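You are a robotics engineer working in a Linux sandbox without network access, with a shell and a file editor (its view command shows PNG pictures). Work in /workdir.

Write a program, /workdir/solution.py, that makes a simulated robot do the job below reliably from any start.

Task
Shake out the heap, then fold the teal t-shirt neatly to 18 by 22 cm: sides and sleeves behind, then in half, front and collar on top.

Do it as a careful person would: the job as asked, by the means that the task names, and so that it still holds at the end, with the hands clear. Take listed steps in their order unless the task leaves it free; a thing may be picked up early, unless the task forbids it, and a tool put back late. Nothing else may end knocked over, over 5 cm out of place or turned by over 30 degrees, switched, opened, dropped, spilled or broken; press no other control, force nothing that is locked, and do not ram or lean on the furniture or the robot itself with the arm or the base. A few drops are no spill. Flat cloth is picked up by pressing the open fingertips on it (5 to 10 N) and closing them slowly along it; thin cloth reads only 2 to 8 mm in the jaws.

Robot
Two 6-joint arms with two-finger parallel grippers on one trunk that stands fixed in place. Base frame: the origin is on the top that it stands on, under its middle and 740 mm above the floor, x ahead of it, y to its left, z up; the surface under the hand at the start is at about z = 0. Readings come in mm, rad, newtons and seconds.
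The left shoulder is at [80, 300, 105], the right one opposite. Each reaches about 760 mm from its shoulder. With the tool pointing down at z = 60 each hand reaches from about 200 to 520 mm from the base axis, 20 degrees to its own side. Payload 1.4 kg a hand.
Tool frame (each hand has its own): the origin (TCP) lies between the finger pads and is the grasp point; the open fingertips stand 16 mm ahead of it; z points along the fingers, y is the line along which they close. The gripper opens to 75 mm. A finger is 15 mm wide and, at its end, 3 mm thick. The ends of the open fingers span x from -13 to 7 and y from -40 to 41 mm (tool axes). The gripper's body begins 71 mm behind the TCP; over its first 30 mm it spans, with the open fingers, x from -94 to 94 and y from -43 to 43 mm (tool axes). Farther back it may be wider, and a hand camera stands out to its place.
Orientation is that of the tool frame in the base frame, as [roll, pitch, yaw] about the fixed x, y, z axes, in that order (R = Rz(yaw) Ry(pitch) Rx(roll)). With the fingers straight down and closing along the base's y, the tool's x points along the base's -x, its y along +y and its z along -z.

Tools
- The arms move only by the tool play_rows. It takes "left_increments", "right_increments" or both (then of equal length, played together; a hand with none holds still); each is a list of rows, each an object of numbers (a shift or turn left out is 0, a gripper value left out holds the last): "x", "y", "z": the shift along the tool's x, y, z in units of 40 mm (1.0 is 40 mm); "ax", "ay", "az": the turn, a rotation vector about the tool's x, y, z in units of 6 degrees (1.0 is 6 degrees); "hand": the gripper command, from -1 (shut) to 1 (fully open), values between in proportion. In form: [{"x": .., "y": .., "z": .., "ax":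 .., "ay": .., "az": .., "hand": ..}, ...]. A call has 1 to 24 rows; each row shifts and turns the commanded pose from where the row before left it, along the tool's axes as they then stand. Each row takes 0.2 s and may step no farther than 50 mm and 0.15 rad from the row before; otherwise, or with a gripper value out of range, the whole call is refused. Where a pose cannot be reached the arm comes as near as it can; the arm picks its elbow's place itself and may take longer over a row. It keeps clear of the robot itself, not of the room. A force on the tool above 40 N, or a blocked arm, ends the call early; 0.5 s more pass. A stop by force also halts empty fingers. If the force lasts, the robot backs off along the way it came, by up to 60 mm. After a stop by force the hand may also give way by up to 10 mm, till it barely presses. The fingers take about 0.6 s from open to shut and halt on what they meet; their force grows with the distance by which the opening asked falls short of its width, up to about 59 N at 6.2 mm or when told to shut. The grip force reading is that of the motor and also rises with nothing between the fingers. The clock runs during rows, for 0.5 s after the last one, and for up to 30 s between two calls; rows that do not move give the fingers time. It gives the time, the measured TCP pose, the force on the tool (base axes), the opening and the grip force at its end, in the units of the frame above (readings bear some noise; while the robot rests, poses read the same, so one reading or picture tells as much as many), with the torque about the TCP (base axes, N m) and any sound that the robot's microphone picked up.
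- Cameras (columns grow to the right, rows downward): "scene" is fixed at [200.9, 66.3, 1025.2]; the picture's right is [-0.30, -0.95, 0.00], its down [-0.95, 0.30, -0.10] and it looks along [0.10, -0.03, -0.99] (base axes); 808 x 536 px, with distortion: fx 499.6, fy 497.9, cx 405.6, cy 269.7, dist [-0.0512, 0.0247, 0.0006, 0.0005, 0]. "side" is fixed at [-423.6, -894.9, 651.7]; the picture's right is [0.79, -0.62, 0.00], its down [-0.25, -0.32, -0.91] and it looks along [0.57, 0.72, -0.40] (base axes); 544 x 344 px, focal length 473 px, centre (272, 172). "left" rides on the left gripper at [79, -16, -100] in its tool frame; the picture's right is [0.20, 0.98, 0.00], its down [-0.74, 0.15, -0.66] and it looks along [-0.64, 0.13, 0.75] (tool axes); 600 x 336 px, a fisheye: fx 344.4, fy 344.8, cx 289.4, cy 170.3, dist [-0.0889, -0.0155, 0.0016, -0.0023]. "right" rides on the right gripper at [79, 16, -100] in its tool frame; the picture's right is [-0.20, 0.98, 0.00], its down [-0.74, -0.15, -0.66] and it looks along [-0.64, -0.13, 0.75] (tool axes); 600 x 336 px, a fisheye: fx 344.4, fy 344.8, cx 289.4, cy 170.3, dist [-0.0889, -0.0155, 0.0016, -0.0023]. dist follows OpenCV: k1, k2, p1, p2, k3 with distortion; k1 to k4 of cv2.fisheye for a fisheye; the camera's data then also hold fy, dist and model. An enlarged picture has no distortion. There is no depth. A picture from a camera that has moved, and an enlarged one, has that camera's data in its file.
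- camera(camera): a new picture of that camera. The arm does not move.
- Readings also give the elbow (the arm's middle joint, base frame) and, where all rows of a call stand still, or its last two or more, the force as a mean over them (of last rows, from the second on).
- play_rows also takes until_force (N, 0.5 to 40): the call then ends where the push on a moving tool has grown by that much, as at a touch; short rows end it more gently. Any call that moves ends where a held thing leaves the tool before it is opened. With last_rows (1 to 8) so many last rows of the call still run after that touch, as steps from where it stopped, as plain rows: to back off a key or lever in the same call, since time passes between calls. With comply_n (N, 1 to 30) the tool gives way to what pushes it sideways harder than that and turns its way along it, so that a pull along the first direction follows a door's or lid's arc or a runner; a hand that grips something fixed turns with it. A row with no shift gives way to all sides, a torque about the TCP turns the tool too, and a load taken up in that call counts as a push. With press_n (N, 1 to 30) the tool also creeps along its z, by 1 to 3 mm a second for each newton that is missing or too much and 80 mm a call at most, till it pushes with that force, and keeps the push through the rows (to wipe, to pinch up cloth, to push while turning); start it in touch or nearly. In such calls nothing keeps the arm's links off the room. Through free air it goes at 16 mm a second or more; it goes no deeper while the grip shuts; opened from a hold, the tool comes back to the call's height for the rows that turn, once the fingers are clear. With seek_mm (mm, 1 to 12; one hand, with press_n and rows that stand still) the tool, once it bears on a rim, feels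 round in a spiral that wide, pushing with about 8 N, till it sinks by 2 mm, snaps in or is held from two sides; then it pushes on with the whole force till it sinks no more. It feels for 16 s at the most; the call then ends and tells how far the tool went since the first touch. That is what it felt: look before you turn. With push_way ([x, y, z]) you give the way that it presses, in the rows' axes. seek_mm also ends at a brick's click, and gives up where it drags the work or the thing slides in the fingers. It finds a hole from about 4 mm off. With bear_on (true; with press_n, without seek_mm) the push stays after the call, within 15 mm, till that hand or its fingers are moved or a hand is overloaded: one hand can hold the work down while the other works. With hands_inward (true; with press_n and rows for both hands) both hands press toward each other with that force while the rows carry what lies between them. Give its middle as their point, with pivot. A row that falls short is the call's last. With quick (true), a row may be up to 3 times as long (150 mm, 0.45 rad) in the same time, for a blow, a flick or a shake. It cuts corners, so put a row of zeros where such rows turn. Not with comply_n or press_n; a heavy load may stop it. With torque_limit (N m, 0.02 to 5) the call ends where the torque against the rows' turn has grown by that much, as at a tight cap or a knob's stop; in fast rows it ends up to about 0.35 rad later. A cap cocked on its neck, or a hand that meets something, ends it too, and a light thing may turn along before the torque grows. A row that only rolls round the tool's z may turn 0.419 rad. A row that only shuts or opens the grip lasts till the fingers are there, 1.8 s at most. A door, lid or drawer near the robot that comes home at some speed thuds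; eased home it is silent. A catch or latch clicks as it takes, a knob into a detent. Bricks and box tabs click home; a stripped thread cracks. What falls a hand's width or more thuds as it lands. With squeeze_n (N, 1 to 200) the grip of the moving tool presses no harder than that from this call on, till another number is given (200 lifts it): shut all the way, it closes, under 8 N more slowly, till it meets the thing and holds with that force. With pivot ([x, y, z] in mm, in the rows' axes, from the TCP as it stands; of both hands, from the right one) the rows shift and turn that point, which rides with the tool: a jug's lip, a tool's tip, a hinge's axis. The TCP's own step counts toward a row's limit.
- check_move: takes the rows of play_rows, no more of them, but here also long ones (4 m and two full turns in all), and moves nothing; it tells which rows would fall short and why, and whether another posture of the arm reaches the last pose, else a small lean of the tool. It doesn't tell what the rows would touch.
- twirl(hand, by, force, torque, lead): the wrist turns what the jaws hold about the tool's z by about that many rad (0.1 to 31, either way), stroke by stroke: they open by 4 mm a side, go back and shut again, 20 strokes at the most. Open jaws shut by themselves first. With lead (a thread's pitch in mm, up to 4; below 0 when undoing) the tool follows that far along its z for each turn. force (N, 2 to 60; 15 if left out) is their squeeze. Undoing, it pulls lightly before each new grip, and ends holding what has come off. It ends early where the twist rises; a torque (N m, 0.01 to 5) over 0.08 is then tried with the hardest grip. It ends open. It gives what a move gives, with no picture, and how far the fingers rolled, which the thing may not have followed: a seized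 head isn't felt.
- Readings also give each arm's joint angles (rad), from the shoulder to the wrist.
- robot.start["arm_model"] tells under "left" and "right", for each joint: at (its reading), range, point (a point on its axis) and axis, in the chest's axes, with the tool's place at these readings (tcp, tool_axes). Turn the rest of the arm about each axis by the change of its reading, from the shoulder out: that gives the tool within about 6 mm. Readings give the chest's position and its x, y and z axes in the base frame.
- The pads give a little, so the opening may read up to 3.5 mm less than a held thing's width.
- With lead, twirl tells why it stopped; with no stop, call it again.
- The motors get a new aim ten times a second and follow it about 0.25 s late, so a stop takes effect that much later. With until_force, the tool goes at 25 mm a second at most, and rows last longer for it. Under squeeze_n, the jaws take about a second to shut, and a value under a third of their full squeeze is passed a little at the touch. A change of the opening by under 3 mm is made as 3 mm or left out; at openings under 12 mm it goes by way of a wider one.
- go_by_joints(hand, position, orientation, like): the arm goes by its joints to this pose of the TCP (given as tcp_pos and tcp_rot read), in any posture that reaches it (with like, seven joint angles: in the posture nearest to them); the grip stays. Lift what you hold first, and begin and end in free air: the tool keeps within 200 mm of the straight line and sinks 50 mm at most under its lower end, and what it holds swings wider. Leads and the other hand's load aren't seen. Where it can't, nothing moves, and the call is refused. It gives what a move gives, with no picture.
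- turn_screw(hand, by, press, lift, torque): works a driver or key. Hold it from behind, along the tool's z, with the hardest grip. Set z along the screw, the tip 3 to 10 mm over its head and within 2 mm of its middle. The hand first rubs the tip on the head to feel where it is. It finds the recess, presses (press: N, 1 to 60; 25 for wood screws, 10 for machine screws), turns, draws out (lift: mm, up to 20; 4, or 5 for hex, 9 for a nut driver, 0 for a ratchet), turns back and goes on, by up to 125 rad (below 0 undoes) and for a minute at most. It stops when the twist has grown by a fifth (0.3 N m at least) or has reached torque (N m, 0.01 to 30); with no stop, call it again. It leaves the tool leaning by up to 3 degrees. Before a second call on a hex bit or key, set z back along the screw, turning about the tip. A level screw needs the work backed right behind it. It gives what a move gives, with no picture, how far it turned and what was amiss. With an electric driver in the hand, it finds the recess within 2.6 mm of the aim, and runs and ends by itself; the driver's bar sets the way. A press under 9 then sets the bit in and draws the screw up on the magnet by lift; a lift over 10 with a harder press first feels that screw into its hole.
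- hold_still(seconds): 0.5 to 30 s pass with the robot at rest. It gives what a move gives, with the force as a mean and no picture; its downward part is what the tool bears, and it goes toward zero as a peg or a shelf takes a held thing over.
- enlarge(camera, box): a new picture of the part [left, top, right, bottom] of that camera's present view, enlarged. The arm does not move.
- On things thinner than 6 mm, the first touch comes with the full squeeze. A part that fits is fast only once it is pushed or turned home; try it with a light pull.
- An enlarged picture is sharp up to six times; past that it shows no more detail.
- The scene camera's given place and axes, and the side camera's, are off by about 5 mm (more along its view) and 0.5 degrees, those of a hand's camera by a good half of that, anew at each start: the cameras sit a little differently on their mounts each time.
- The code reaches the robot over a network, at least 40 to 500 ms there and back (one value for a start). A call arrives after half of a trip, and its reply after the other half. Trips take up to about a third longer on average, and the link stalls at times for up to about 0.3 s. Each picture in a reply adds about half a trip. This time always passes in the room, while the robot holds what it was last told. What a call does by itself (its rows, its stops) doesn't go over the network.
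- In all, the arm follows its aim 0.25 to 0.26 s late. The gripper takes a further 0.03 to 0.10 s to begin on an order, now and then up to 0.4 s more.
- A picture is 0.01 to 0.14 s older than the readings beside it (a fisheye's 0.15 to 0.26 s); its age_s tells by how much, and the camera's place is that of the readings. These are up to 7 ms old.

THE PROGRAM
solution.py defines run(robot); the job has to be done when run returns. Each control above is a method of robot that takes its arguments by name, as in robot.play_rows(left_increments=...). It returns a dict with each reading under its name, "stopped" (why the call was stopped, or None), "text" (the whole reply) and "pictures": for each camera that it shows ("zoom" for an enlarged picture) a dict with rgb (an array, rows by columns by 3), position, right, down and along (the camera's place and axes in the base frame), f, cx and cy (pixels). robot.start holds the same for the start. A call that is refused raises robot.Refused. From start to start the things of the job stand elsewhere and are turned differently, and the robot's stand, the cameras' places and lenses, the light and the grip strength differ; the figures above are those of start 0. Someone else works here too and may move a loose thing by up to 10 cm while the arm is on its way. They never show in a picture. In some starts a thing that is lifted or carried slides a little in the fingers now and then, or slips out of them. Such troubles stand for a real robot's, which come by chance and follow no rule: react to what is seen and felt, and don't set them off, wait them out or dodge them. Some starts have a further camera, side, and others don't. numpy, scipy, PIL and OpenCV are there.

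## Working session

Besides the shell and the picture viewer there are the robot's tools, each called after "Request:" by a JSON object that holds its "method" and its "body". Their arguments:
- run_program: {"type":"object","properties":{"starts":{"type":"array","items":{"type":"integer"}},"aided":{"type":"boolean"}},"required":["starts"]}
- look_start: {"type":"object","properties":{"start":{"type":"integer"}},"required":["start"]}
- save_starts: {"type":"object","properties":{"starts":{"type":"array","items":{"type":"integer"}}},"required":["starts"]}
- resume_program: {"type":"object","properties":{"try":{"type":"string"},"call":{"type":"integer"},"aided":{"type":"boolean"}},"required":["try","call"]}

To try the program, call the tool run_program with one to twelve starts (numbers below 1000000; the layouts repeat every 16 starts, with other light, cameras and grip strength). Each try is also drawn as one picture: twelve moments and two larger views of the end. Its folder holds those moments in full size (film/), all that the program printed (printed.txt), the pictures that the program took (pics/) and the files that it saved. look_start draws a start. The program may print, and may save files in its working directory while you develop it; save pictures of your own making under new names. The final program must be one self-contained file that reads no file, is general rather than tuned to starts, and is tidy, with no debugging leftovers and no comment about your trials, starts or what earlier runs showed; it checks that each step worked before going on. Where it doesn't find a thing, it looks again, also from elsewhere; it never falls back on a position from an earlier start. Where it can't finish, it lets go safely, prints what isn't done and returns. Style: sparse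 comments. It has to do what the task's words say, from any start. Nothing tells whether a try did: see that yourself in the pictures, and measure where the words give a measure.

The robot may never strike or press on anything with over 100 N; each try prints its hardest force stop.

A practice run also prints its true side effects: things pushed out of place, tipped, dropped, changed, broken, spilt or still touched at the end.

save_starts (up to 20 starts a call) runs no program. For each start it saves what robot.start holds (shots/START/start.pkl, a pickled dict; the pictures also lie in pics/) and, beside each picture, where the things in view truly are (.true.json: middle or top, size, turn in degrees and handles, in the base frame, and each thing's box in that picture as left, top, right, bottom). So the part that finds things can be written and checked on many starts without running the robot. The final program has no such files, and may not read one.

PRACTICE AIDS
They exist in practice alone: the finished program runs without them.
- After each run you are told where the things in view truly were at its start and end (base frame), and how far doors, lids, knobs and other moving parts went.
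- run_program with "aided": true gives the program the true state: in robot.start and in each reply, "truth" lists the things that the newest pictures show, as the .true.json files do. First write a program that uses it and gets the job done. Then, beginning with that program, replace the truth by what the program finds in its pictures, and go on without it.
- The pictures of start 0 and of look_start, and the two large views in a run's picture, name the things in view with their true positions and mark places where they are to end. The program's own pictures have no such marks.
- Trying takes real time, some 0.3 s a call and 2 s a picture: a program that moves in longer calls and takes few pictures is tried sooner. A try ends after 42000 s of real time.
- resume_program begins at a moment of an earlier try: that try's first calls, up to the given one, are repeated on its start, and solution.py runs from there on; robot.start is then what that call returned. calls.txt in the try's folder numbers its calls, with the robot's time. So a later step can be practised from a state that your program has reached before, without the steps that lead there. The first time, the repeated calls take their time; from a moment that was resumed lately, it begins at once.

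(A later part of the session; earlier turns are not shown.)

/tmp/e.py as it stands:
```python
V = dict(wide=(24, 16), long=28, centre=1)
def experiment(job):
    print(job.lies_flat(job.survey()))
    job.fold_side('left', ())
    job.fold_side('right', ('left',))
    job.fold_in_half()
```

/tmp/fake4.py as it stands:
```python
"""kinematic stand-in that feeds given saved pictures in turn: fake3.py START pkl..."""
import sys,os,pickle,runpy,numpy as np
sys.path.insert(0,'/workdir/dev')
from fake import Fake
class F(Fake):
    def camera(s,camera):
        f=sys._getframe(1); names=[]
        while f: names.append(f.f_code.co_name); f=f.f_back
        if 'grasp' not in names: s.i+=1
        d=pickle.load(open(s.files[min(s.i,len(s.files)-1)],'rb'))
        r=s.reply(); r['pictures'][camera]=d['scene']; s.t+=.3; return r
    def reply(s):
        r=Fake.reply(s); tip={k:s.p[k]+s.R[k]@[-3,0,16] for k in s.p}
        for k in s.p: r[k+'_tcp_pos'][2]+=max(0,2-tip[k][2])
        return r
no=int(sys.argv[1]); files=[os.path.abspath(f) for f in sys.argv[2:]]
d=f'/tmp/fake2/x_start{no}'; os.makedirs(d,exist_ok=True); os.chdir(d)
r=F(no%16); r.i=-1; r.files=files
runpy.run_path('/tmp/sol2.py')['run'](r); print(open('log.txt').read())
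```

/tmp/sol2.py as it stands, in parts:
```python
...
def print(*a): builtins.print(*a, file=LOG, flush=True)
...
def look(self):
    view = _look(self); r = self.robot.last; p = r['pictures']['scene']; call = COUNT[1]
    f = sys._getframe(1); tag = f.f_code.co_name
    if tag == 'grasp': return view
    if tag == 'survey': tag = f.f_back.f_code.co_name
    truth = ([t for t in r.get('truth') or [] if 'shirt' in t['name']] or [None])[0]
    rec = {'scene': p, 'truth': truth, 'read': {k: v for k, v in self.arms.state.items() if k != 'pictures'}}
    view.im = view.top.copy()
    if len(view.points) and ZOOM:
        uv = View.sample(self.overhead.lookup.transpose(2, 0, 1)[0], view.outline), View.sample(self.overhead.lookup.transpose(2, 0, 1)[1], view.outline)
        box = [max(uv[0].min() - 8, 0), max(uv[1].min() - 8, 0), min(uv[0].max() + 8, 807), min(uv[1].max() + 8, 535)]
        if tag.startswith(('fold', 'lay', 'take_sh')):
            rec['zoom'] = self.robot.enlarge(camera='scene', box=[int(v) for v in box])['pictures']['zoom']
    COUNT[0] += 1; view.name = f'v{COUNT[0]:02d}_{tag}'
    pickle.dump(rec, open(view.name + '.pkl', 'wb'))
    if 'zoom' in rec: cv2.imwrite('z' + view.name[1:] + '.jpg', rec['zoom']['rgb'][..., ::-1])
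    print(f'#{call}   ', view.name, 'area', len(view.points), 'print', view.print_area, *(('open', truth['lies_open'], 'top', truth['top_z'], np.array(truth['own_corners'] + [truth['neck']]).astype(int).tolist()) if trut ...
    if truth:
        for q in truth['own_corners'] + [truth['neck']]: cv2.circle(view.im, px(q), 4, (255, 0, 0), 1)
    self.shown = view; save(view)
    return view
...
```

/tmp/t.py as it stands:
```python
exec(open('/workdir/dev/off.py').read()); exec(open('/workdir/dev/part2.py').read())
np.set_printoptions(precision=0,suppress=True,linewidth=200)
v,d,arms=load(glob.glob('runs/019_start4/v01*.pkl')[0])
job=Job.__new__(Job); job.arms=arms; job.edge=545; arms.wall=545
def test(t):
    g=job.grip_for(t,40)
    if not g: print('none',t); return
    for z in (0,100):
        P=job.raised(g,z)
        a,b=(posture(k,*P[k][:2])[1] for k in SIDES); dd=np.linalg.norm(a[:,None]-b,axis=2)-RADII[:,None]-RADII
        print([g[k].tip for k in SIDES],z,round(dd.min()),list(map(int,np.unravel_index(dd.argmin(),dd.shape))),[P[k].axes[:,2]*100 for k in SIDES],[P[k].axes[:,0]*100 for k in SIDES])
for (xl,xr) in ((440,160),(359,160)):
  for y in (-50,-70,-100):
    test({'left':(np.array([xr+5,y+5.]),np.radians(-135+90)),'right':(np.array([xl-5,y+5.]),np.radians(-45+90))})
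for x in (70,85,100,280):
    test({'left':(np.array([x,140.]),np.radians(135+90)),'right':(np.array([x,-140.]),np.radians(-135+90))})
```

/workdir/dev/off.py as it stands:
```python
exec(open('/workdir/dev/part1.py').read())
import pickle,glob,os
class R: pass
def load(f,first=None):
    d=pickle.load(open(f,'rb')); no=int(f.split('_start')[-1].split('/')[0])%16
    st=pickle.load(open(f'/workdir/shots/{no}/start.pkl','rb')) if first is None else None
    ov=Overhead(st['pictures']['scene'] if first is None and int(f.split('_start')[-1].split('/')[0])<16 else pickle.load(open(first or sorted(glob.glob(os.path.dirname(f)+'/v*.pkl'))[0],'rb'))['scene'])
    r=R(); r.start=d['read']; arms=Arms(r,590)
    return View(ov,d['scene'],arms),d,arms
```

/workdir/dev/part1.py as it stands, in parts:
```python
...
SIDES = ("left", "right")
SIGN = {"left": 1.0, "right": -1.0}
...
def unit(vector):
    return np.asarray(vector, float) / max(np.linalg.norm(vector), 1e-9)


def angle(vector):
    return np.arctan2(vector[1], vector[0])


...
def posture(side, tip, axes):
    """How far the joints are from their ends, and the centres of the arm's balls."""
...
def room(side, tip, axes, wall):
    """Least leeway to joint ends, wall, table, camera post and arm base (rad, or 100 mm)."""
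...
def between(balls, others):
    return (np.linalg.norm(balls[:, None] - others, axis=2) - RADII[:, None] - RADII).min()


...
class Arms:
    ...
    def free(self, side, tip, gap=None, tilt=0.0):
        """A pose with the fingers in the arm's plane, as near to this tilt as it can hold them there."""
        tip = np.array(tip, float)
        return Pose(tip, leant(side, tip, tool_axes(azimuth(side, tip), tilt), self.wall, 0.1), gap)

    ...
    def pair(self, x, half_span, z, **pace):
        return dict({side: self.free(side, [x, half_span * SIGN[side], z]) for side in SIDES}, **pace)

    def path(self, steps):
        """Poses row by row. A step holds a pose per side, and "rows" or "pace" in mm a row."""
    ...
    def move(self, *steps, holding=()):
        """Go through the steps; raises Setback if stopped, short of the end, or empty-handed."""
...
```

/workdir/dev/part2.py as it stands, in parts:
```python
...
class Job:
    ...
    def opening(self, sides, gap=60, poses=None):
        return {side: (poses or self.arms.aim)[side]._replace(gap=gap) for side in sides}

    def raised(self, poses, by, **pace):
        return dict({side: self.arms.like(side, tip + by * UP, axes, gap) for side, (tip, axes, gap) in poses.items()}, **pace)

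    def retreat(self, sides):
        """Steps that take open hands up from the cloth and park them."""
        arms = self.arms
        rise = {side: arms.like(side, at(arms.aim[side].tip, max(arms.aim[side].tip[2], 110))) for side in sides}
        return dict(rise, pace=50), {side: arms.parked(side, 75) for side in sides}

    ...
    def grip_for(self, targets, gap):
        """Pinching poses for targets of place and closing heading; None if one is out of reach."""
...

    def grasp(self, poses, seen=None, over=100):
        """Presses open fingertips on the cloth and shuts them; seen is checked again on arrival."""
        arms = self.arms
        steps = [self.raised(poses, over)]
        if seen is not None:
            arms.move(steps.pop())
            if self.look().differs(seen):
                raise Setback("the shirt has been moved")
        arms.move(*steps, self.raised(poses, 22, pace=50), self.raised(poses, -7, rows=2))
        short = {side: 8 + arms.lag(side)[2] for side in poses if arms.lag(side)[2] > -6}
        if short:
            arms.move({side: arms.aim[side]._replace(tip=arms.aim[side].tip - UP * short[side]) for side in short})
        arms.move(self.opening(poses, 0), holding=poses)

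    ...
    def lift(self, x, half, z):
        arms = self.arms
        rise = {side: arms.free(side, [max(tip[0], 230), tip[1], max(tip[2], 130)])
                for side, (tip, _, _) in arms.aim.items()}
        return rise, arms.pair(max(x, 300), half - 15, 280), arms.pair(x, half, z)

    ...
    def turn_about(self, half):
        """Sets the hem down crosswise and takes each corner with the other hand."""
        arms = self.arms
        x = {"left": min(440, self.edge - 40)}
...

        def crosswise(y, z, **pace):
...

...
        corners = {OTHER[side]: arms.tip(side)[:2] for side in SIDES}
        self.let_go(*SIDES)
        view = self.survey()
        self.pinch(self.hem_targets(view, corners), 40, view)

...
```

```bash
cd /workdir; python3 - <<'EOF'
s=open('dev/part2.py').read()
s=s.replace('''        x = {"left": min(440, self.edge - 40)}
        x["right"] = max(x["left"] - 2 * half, 160)

        def crosswise(y, z, **pace):
            return dict({side: arms.free(side, [x[side], y, z], tilt=0.35) for side in SIDES}, **pace)

        arms.move(*self.lift(300, half, 400), crosswise(90, 380), crosswise(20, 120, pace=45),
                  crosswise(-70, 10, pace=35), holding=SIDES)
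''','''        x = {"left": min(165 + 1.85 * half, self.edge - 40), "right": 165}

        def crosswise(y, z, **pace):
            return dict({side: arms.free(side, [x[side], y - 45 * SIGN[side], z], tilt=0.45) for side in SIDES}, **pace)

        arms.move(*self.lift(300, half, 400), crosswise(70, 380), crosswise(10, 120, pace=45),
                  crosswise(-75, 10, pace=35), holding=SIDES)
''')
s=s.replace("def grasp(self, poses, seen=None, over=100):","def grasp(self, poses, seen=None, over=85):")
open('dev/part2.py','w').write(s)
EOF
cat >> /tmp/t.py <<'EOF'
print()
for xl in (425,359):
    c={'left':np.array([165,-30.]),'right':np.array([xl,-120.])}; across=unit(c['left']-c['right'])
    test({k:(c[k],angle(unit([-across[1], across[0]] + SIGN[k] * across))+np.pi/2) for k in SIDES})
    x={'left':xl,'right':165}
    def cw(y,z,**p): return dict({side: arms.free(side, [x[side], y - 45 * SIGN[side], z], tilt=0.45) for side in SIDES}, **p)
    arms.aim={k:arms.pair(300,140,400)[k] for k in SIDES}
    P=arms.path([cw(70,380),cw(10,120,pace=45),cw(-75,10,pace=35)])
    print([round(between(*(posture(k,*P[k][i][:2])[1] for k in SIDES))) for i in range(len(P['left']))],[round(min(room(k,*p[:2],545) for p in P[k]),2) for k in SIDES])
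    arms.aim={k:P[k][-1] for k in SIDES}
    P=arms.path([job.opening(SIDES),*job.retreat(SIDES)])
    print([round(between(*(posture(k,*P[k][i][:2])[1] for k in SIDES))) for i in range(len(P['left']))],[round(min(room(k,*p[:2],545) for p in P[k]),2) for k in SIDES])
    arms.aim={k:P[k][-1] for k in SIDES}
    g=job.grip_for({k:(c[k],angle(unit([-across[1], across[0]] + SIGN[k] * across))+np.pi/2) for k in SIDES},40)
    P=arms.path([job.raised(g,85),g])
    print([round(between(*(posture(k,*P[k][i][:2])[1] for k in SIDES))) for i in range(len(P['left']))],[round(min(room(k,*p[:2],545) for p in P[k]),2) for k in SIDES])
    arms.aim={k:P[k][-1] for k in SIDES}
    P=arms.path(job.lift(330,140,490))
    print([round(between(*(posture(k,*P[k][i][:2])[1] for k in SIDES))) for i in range(len(P['left']))],[round(min(room(k,*p[:2],545) for p in P[k]),2) for k in SIDES])
EOF
python3 /tmp/t.py | tail -13
```

```text
[array([165., -30.,   0.]), array([ 425., -120.,    0.])] 0 52 [5, 12] [array([   0.,   -0., -100.]), array([   0.,    0., -100.])] [array([90., 44., -0.]), array([ 44., -90.,  -0.])]
[array([165., -30.,   0.]), array([ 425., -120.,    0.])] 100 34 [5, 11] [array([   0.,   -0., -100.]), array([   0.,    0., -100.])] [array([90., 44., -0.]), array([ 44., -90.,  -0.])]
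[174, 125, 101, 75, 50, 56, 51, 50, 49, 37, 17, 26, 36, 45, 53] [np.float64(0.13), np.float64(0.15)]
[53, 48, 51, 79, 122, 180, 268, 386, 502, 498, 520] [np.float64(0.07), np.float64(0.1)]
[511, 508, 508, 489, 419, 347, 284, 231, 192, 161, 127, 101, 70, 35, 44, 52] [np.float64(0.12), np.float64(0.12)]
[47, 38, 36, 31, 23, 19, 13, 53, 82, 120, 169, 200, 224, 234, 242] [np.float64(0.13), np.float64(0.13)]
[array([165., -30.,   0.]), array([ 359., -120.,    0.])] 0 48 [4, 2] [array([   0.,   -0., -100.]), array([   0.,    0., -100.])] [array([94., 34., -0.]), array([ 34., -94.,  -0.])]
[array([165., -30.,   0.]), array([ 359., -120.,    0.])] 100 48 [4, 2] [array([   0.,   -0., -100.]), array([   0.,    0., -100.])] [array([94., 34., -0.]), array([ 34., -94.,  -0.])]
[172, 115, 79, 51, 43, 44, 44, 38, 23, 10, -1, 8, 17, 26, 33] [np.float64(0.14), np.float64(0.15)]
[33, 22, 15, 52, 96, 153, 254, 379, 502, 497, 520] [np.float64(0.1), np.float64(0.1)]
[509, 505, 507, 466, 391, 314, 247, 192, 151, 125, 97, 74, 48, 48, 48] [np.float64(0.12), np.float64(0.12)]
[62, 60, 49, 34, 21, 11, 5, 5, 35, 61, 114, 169, 200, 224, 234, 242] [np.float64(0.13), np.float64(0.13)]
```

```bash
cd /workdir; sed -i "s/y - 45 \* SIGN\[side\], z\], tilt=0.45/y - 38 * SIGN[side], z], tilt=0.5/" dev/part2.py; sed -i "s/if tag.startswith(('fold', 'lay', 'take_sh')):/if tag.startswith(('fold', 'lay', 'take_sh')) and f.f_code.co_name == 'survey':/" dev/hook.py; sh dev/build.sh; R=runs/009_start4
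python3 dev/fake3.py 4 $R/v01*.pkl $R/v02*.pkl $R/v03*.pkl $R/v03*.pkl $R/v04*.pkl $R/v05*.pkl runs/013_start4/v02*.pkl $R/v05*.pkl 2>&1 | grep -E '\?|FAKE|Error|Trace|setback|Timeout' | cut -c1-200 | head -30
cat dev/part1.py dev/part2.py dev/hook.py /tmp/e.py > /tmp/sol2.py;Q=runs/019_start4
python3 /tmp/fake4.py 4 $Q/v01*.pkl $Q/v02*.pkl $Q/v03*.pkl $Q/v03*.pkl $Q/v03*.pkl $Q/v04*.pkl $Q/v05*.pkl $Q/v06*.pkl $Q/v06*.pkl runs/020_start4/v02*.pkl runs/020_start4/v03*.pkl 2>&1 | grep -E '\?|FAKE|Error|Trace|setback|excess|folded' | cut -c1-200
```

```text
    ? arms apart (8, 'row', 23, 'balls', 5, 5)
    ? arms apart (0, 'row', 6, 'balls', 5, 9)
    ? arms apart (6, 'row', 23, 'balls', 5, 5)
    ? arms apart (6, 'row', 0, 'balls', 5, 5)
flat? [254.35 -26.18] [0.99 0.14] 291.97236887118476 157.64319487476786 83.79661994788064 139.42979020852934
    ? arms apart (8, 'row', 23, 'balls', 5, 5)
    ? arms apart (8, 'row', 0, 'balls', 5, 5)
flat? [254.35 -26.18] [0.99 0.14] 291.97236887118476 157.64319487476786 83.79661994788064 139.42979020852934
    ? arms apart (8, 'row', 23, 'balls', 5, 5)
    ? arms apart (8, 'row', 0, 'balls', 5, 5)
flat? [254.35 -26.18] [0.99 0.14] 291.97236887118476 157.64319487476786 83.79661994788064 139.42979020852934
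    ? arms apart (8, 'row', 23, 'balls', 5, 5)
    ? arms apart (8, 'row', 0, 'balls', 5, 5)
flat? [254.35 -26.18] [0.99 0.14] 291.97236887118476 157.64319487476786 83.79661994788064 139.42979020852934
Traceback (most recent call last):
<run_path>.Timeout
flat? [62.17  9.6 ] [ 1.   -0.06] 427.3468579195695 154.37203211344712 4.241209871863475 182.1812623141281
excess {'left': np.float64(4.355729641520897), 'right': np.float64(7.800246483318356)}
excess {'left': np.float64(5.0552810055963295), 'right': np.float64(7.646058385217926)}
excess {'left': np.float64(5.429712974927247), 'right': np.float64(7.654562354255345)}
excess {'right': np.float64(-11.876159658126056), 'left': np.float64(-6.370373234091592)}
excess {'left': np.float64(-3.394066020062332), 'right': np.float64(-18.34961520313156)}
    ? arms apart (11, 'row', 3, 'balls', 5, 5)
folded ((155.3407440185547, 8.189140319824219), (183.40316772460938, 219.98983764648438), 81.97276306152344) 38569 0 50.44799302251776
```

Request:
{"method": "run_program", "body": {"starts": [0,1,2,5,6,9,12,14], "aided": true}}

```text
start 0: the program ran to its end; ended at 171 s after 84 calls; force stops 0; side effects: tee is still touched; picture: runs/021_start0/film.png
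truly, at the start (base frame, mm): teal t-shirt middle [184.0, -113.0, 32.0], its own corners (two of the hem, then the upper outer ends) [[152.0, -132.0, 2.0], [178.0, -78.0, 1.0], [181.0, -18.0, 1.0], [213.0, -169.0, 1.0]], the middle of its top edge [205.0, -95.0, 61.0], 19% lying open; black diamond middle [210.0, -517.0, 17.0], turned -106.0 degrees; beige diamond middle [135.0, -517.0, 8.0], turned -68.0 degrees; gold diamond middle [210.0, -602.0, 13.0], turned -64.0 degrees; black diamond middle [135.0, -602.0, 17.0], turned -111.0 degrees; beige diamond middle [60.0, -517.0, 8.0], turned -94.0 degrees
truly, at the end (base frame, mm): teal t-shirt middle [310.0, 7.0, 9.0], its own corners (two of the hem, then the upper outer ends) [[77.0, -39.0, 27.0], [107.0, 73.0, 22.0], [421.0, 57.0, 26.0], [397.0, -58.0, 25.0]], the middle of its top edge [504.0, -10.0, 2.0], 52% lying open; lighthouse project board middle [255.0, 2.0, -305.0], turned -90.0 degrees

start 1: the program ran to its end; ended at 139 s after 74 calls; force stops 0; side effects: tee is still touched; picture: runs/021_start1/film.png
truly, at the start (base frame, mm): teal t-shirt middle [230.0, -332.0, 32.0], its own corners (two of the hem, then the upper outer ends) [[200.0, -353.0, 2.0], [222.0, -298.0, 1.0], [221.0, -237.0, 1.0], [264.0, -386.0, 1.0]], the middle of its top edge [250.0, -312.0, 61.0], 19% lying open; black diamond middle [260.0, -667.0, 17.0], turned -106.0 degrees
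truly, at the end (base frame, mm): teal t-shirt middle [303.0, -1.0, 12.0], its own corners (two of the hem, then the upper outer ends) [[78.0, -93.0, 9.0], [101.0, 62.0, 22.0], [412.0, 54.0, 12.0], [368.0, -107.0, 24.0]], the middle of its top edge [488.0, -5.0, 14.0], 49% lying open

start 2: the program ran to its end; ended at 213 s after 111 calls; force stops 0; side effects: tee is still touched; picture: runs/021_start2/film.png
truly, at the start (base frame, mm): teal t-shirt middle [167.0, 102.0, 32.0], its own corners (two of the hem, then the upper outer ends) [[201.0, 117.0, 2.0], [168.0, 66.0, 1.0], [158.0, 7.0, 1.0], [144.0, 161.0, 1.0]], the middle of its top edge [144.0, 86.0, 61.0], 19% lying open; beige diamond middle [240.0, 517.0, 8.0], turned 86.0 degrees; beige diamond middle [165.0, 517.0, 8.0], turned 112.0 degrees; beige diamond middle [240.0, 602.0, 8.0], turned 110.0 degrees; black diamond middle [90.0, 517.0, 17.0], turned 74.0 degrees; black diamond middle [165.0, 602.0, 17.0], turned 69.0 degrees; gold diamond middle [90.0, 602.0, 13.0], turned 116.0 degrees
truly, at the end (base frame, mm): teal t-shirt middle [249.0, -193.0, 286.0], its own corners (two of the hem, then the upper outer ends) [[224.0, -210.0, 49.0], [290.0, -163.0, 207.0], [253.0, -209.0, 541.0], [231.0, -149.0, 101.0]], the middle of its top edge [310.0, -150.0, 347.0], 10% lying open

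start 5: the program ran to its end; ended at 214 s after 92 calls; force stops 0; side effects: tee is still touched; picture: runs/021_start5/film.png
truly, at the start (base frame, mm): teal t-shirt middle [147.0, -104.0, 32.0], its own corners (two of the hem, then the upper outer ends) [[129.0, -137.0, 2.0], [125.0, -77.0, 1.0], [96.0, -23.0, 1.0], [201.0, -137.0, 1.0]], the middle of its top edge [156.0, -78.0, 61.0], 19% lying open; black diamond middle [210.0, -517.0, 17.0], turned -106.0 degrees; beige diamond middle [135.0, -517.0, 8.0], turned -68.0 degrees; gold diamond middle [210.0, -602.0, 13.0], turned -64.0 degrees; black diamond middle [135.0, -602.0, 17.0], turned -111.0 degrees; beige diamond middle [60.0, -517.0, 8.0], turned -94.0 degrees
truly, at the end (base frame, mm): teal t-shirt middle [345.0, 2.0, 300.0], its own corners (two of the hem, then the upper outer ends) [[341.0, -134.0, 454.0], [305.0, 145.0, 467.0], [296.0, 138.0, 175.0], [328.0, -165.0, 173.0]], the middle of its top edge [366.0, 7.0, 114.0], 15% lying open

start 6: the program ran to its end; ended at 148 s after 67 calls; force stops 0; side effects: none; picture: runs/021_start6/film.png
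truly, at the start (base frame, mm): teal t-shirt middle [278.0, -152.0, 32.0], its own corners (two of the hem, then the upper outer ends) [[251.0, -178.0, 2.0], [265.0, -119.0, 1.0], [254.0, -59.0, 1.0], [320.0, -200.0, 1.0]], the middle of its top edge [295.0, -129.0, 61.0], 19% lying open; black diamond middle [260.0, -567.0, 17.0], turned -106.0 degrees; beige diamond middle [185.0, -567.0, 8.0], turned -68.0 degrees; gold diamond middle [260.0, -652.0, 13.0], turned -64.0 degrees
truly, at the end (base frame, mm): teal t-shirt middle [296.0, -21.0, 8.0], its own corners (two of the hem, then the upper outer ends) [[77.0, -162.0, 3.0], [80.0, 4.0, 26.0], [374.0, 75.0, 16.0], [393.0, -141.0, 1.0]], the middle of its top edge [490.0, 28.0, 2.0], 66% lying open; black diamond middle [260.0, -567.0, 17.0], turned -106.0 degrees; beige diamond middle [185.0, -567.0, 8.0], turned -68.0 degrees; beige diamond middle [110.0, -567.0, 8.0], turned -94.0 degrees; gold diamond middle [260.0, -652.0, 13.0], turned -64.0 degrees; black diamond middle [185.0, -652.0, 17.0], turned -111.0 degrees; beige diamond middle [110.0, -652.0, 8.0], turned -70.0 degrees
solution.py:56: RuntimeWarning: invalid value encountered in arcsin
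  turned = (np.pi - np.arcsin(min(low / radius, 0.8))) * np.arange(1, rows + 1) / rows
  r = _umath_linalg.det(a, signature=signature)

start 9: the program ran to its end; ended at 142 s after 78 calls; force stops 0; side effects: none; picture: runs/021_start9/film.png
truly, at the start (base frame, mm): teal t-shirt middle [236.0, -255.0, 32.0], its own corners (two of the hem, then the upper outer ends) [[204.0, -273.0, 2.0], [231.0, -219.0, 1.0], [235.0, -159.0, 1.0], [265.0, -311.0, 1.0]], the middle of its top edge [258.0, -236.0, 61.0], 19% lying open; black diamond middle [260.0, -567.0, 17.0], turned -106.0 degrees; beige diamond middle [185.0, -567.0, 8.0], turned -68.0 degrees; gold diamond middle [260.0, -652.0, 13.0], turned -64.0 degrees; beige diamond middle [110.0, -567.0, 8.0], turned -94.0 degrees; black diamond middle [185.0, -652.0, 17.0], turned -111.0 degrees
truly, at the end (base frame, mm): teal t-shirt middle [283.0, -21.0, 7.0], its own corners (two of the hem, then the upper outer ends) [[72.0, -185.0, 2.0], [64.0, -5.0, 17.0], [364.0, 71.0, 19.0], [382.0, -109.0, 1.0]], the middle of its top edge [479.0, 29.0, 2.0], 70% lying open; black diamond middle [260.0, -567.0, 17.0], turned -106.0 degrees; beige diamond middle [185.0, -567.0, 8.0], turned -68.0 degrees; beige diamond middle [110.0, -567.0, 8.0], turned -94.0 degrees; gold diamond middle [260.0, -652.0, 13.0], turned -64.0 degrees; black diamond middle [185.0, -652.0, 17.0], turned -111.0 degrees; beige diamond middle [110.0, -652.0, 8.0], turned -70.0 degrees

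start 12: the program ran to its end; ended at 130 s after 63 calls; force stops 0; side effects: tee is still touched; picture: runs/021_start12/film.png
truly, at the start (base frame, mm): teal t-shirt middle [296.0, -190.0, 32.0], its own corners (two of the hem, then the upper outer ends) [[263.0, -207.0, 2.0], [292.0, -155.0, 1.0], [298.0, -94.0, 1.0], [322.0, -247.0, 1.0]], the middle of its top edge [318.0, -172.0, 61.0], 19% lying open; black diamond middle [260.0, -567.0, 17.0], turned -106.0 degrees; beige diamond middle [185.0, -567.0, 8.0], turned -68.0 degrees; gold diamond middle [260.0, -652.0, 13.0], turned -64.0 degrees; beige diamond middle [110.0, -567.0, 8.0], turned -94.0 degrees; black diamond middle [185.0, -652.0, 17.0], turned -111.0 degrees
truly, at the end (base frame, mm): teal t-shirt middle [291.0, -35.0, 9.0], its own corners (two of the hem, then the upper outer ends) [[86.0, -199.0, 3.0], [91.0, 44.0, 9.0], [382.0, 6.0, 17.0], [396.0, -92.0, 23.0]], the middle of its top edge [483.0, 12.0, 2.0], 56% lying open; beige diamond middle [185.0, -567.0, 8.0], turned -68.0 degrees; beige diamond middle [110.0, -567.0, 8.0], turned -94.0 degrees; black diamond middle [260.0, -567.0, 17.0], turned -106.0 degrees

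start 14: the program ran to its end; ended at 197 s after 108 calls; force stops 0; side effects: tee is still touched; picture: runs/021_start14/film.png
truly, at the start (base frame, mm): teal t-shirt middle [281.0, -176.0, 32.0], its own corners (two of the hem, then the upper outer ends) [[247.0, -191.0, 2.0], [280.0, -140.0, 1.0], [290.0, -81.0, 1.0], [304.0, -235.0, 1.0]], the middle of its top edge [304.0, -160.0, 61.0], 19% lying open; black diamond middle [260.0, -567.0, 17.0], turned -106.0 degrees; beige diamond middle [185.0, -567.0, 8.0], turned -68.0 degrees; gold diamond middle [260.0, -652.0, 13.0], turned -64.0 degrees; beige diamond middle [110.0, -567.0, 8.0], turned -94.0 degrees; black diamond middle [185.0, -652.0, 17.0], turned -111.0 degrees
truly, at the end (base frame, mm): teal t-shirt middle [309.0, 29.0, 9.0], its own corners (two of the hem, then the upper outer ends) [[80.0, -32.0, 10.0], [95.0, 88.0, 16.0], [427.0, 47.0, 16.0], [385.0, -41.0, 23.0]], the middle of its top edge [500.0, -10.0, 2.0], 48% lying open
```

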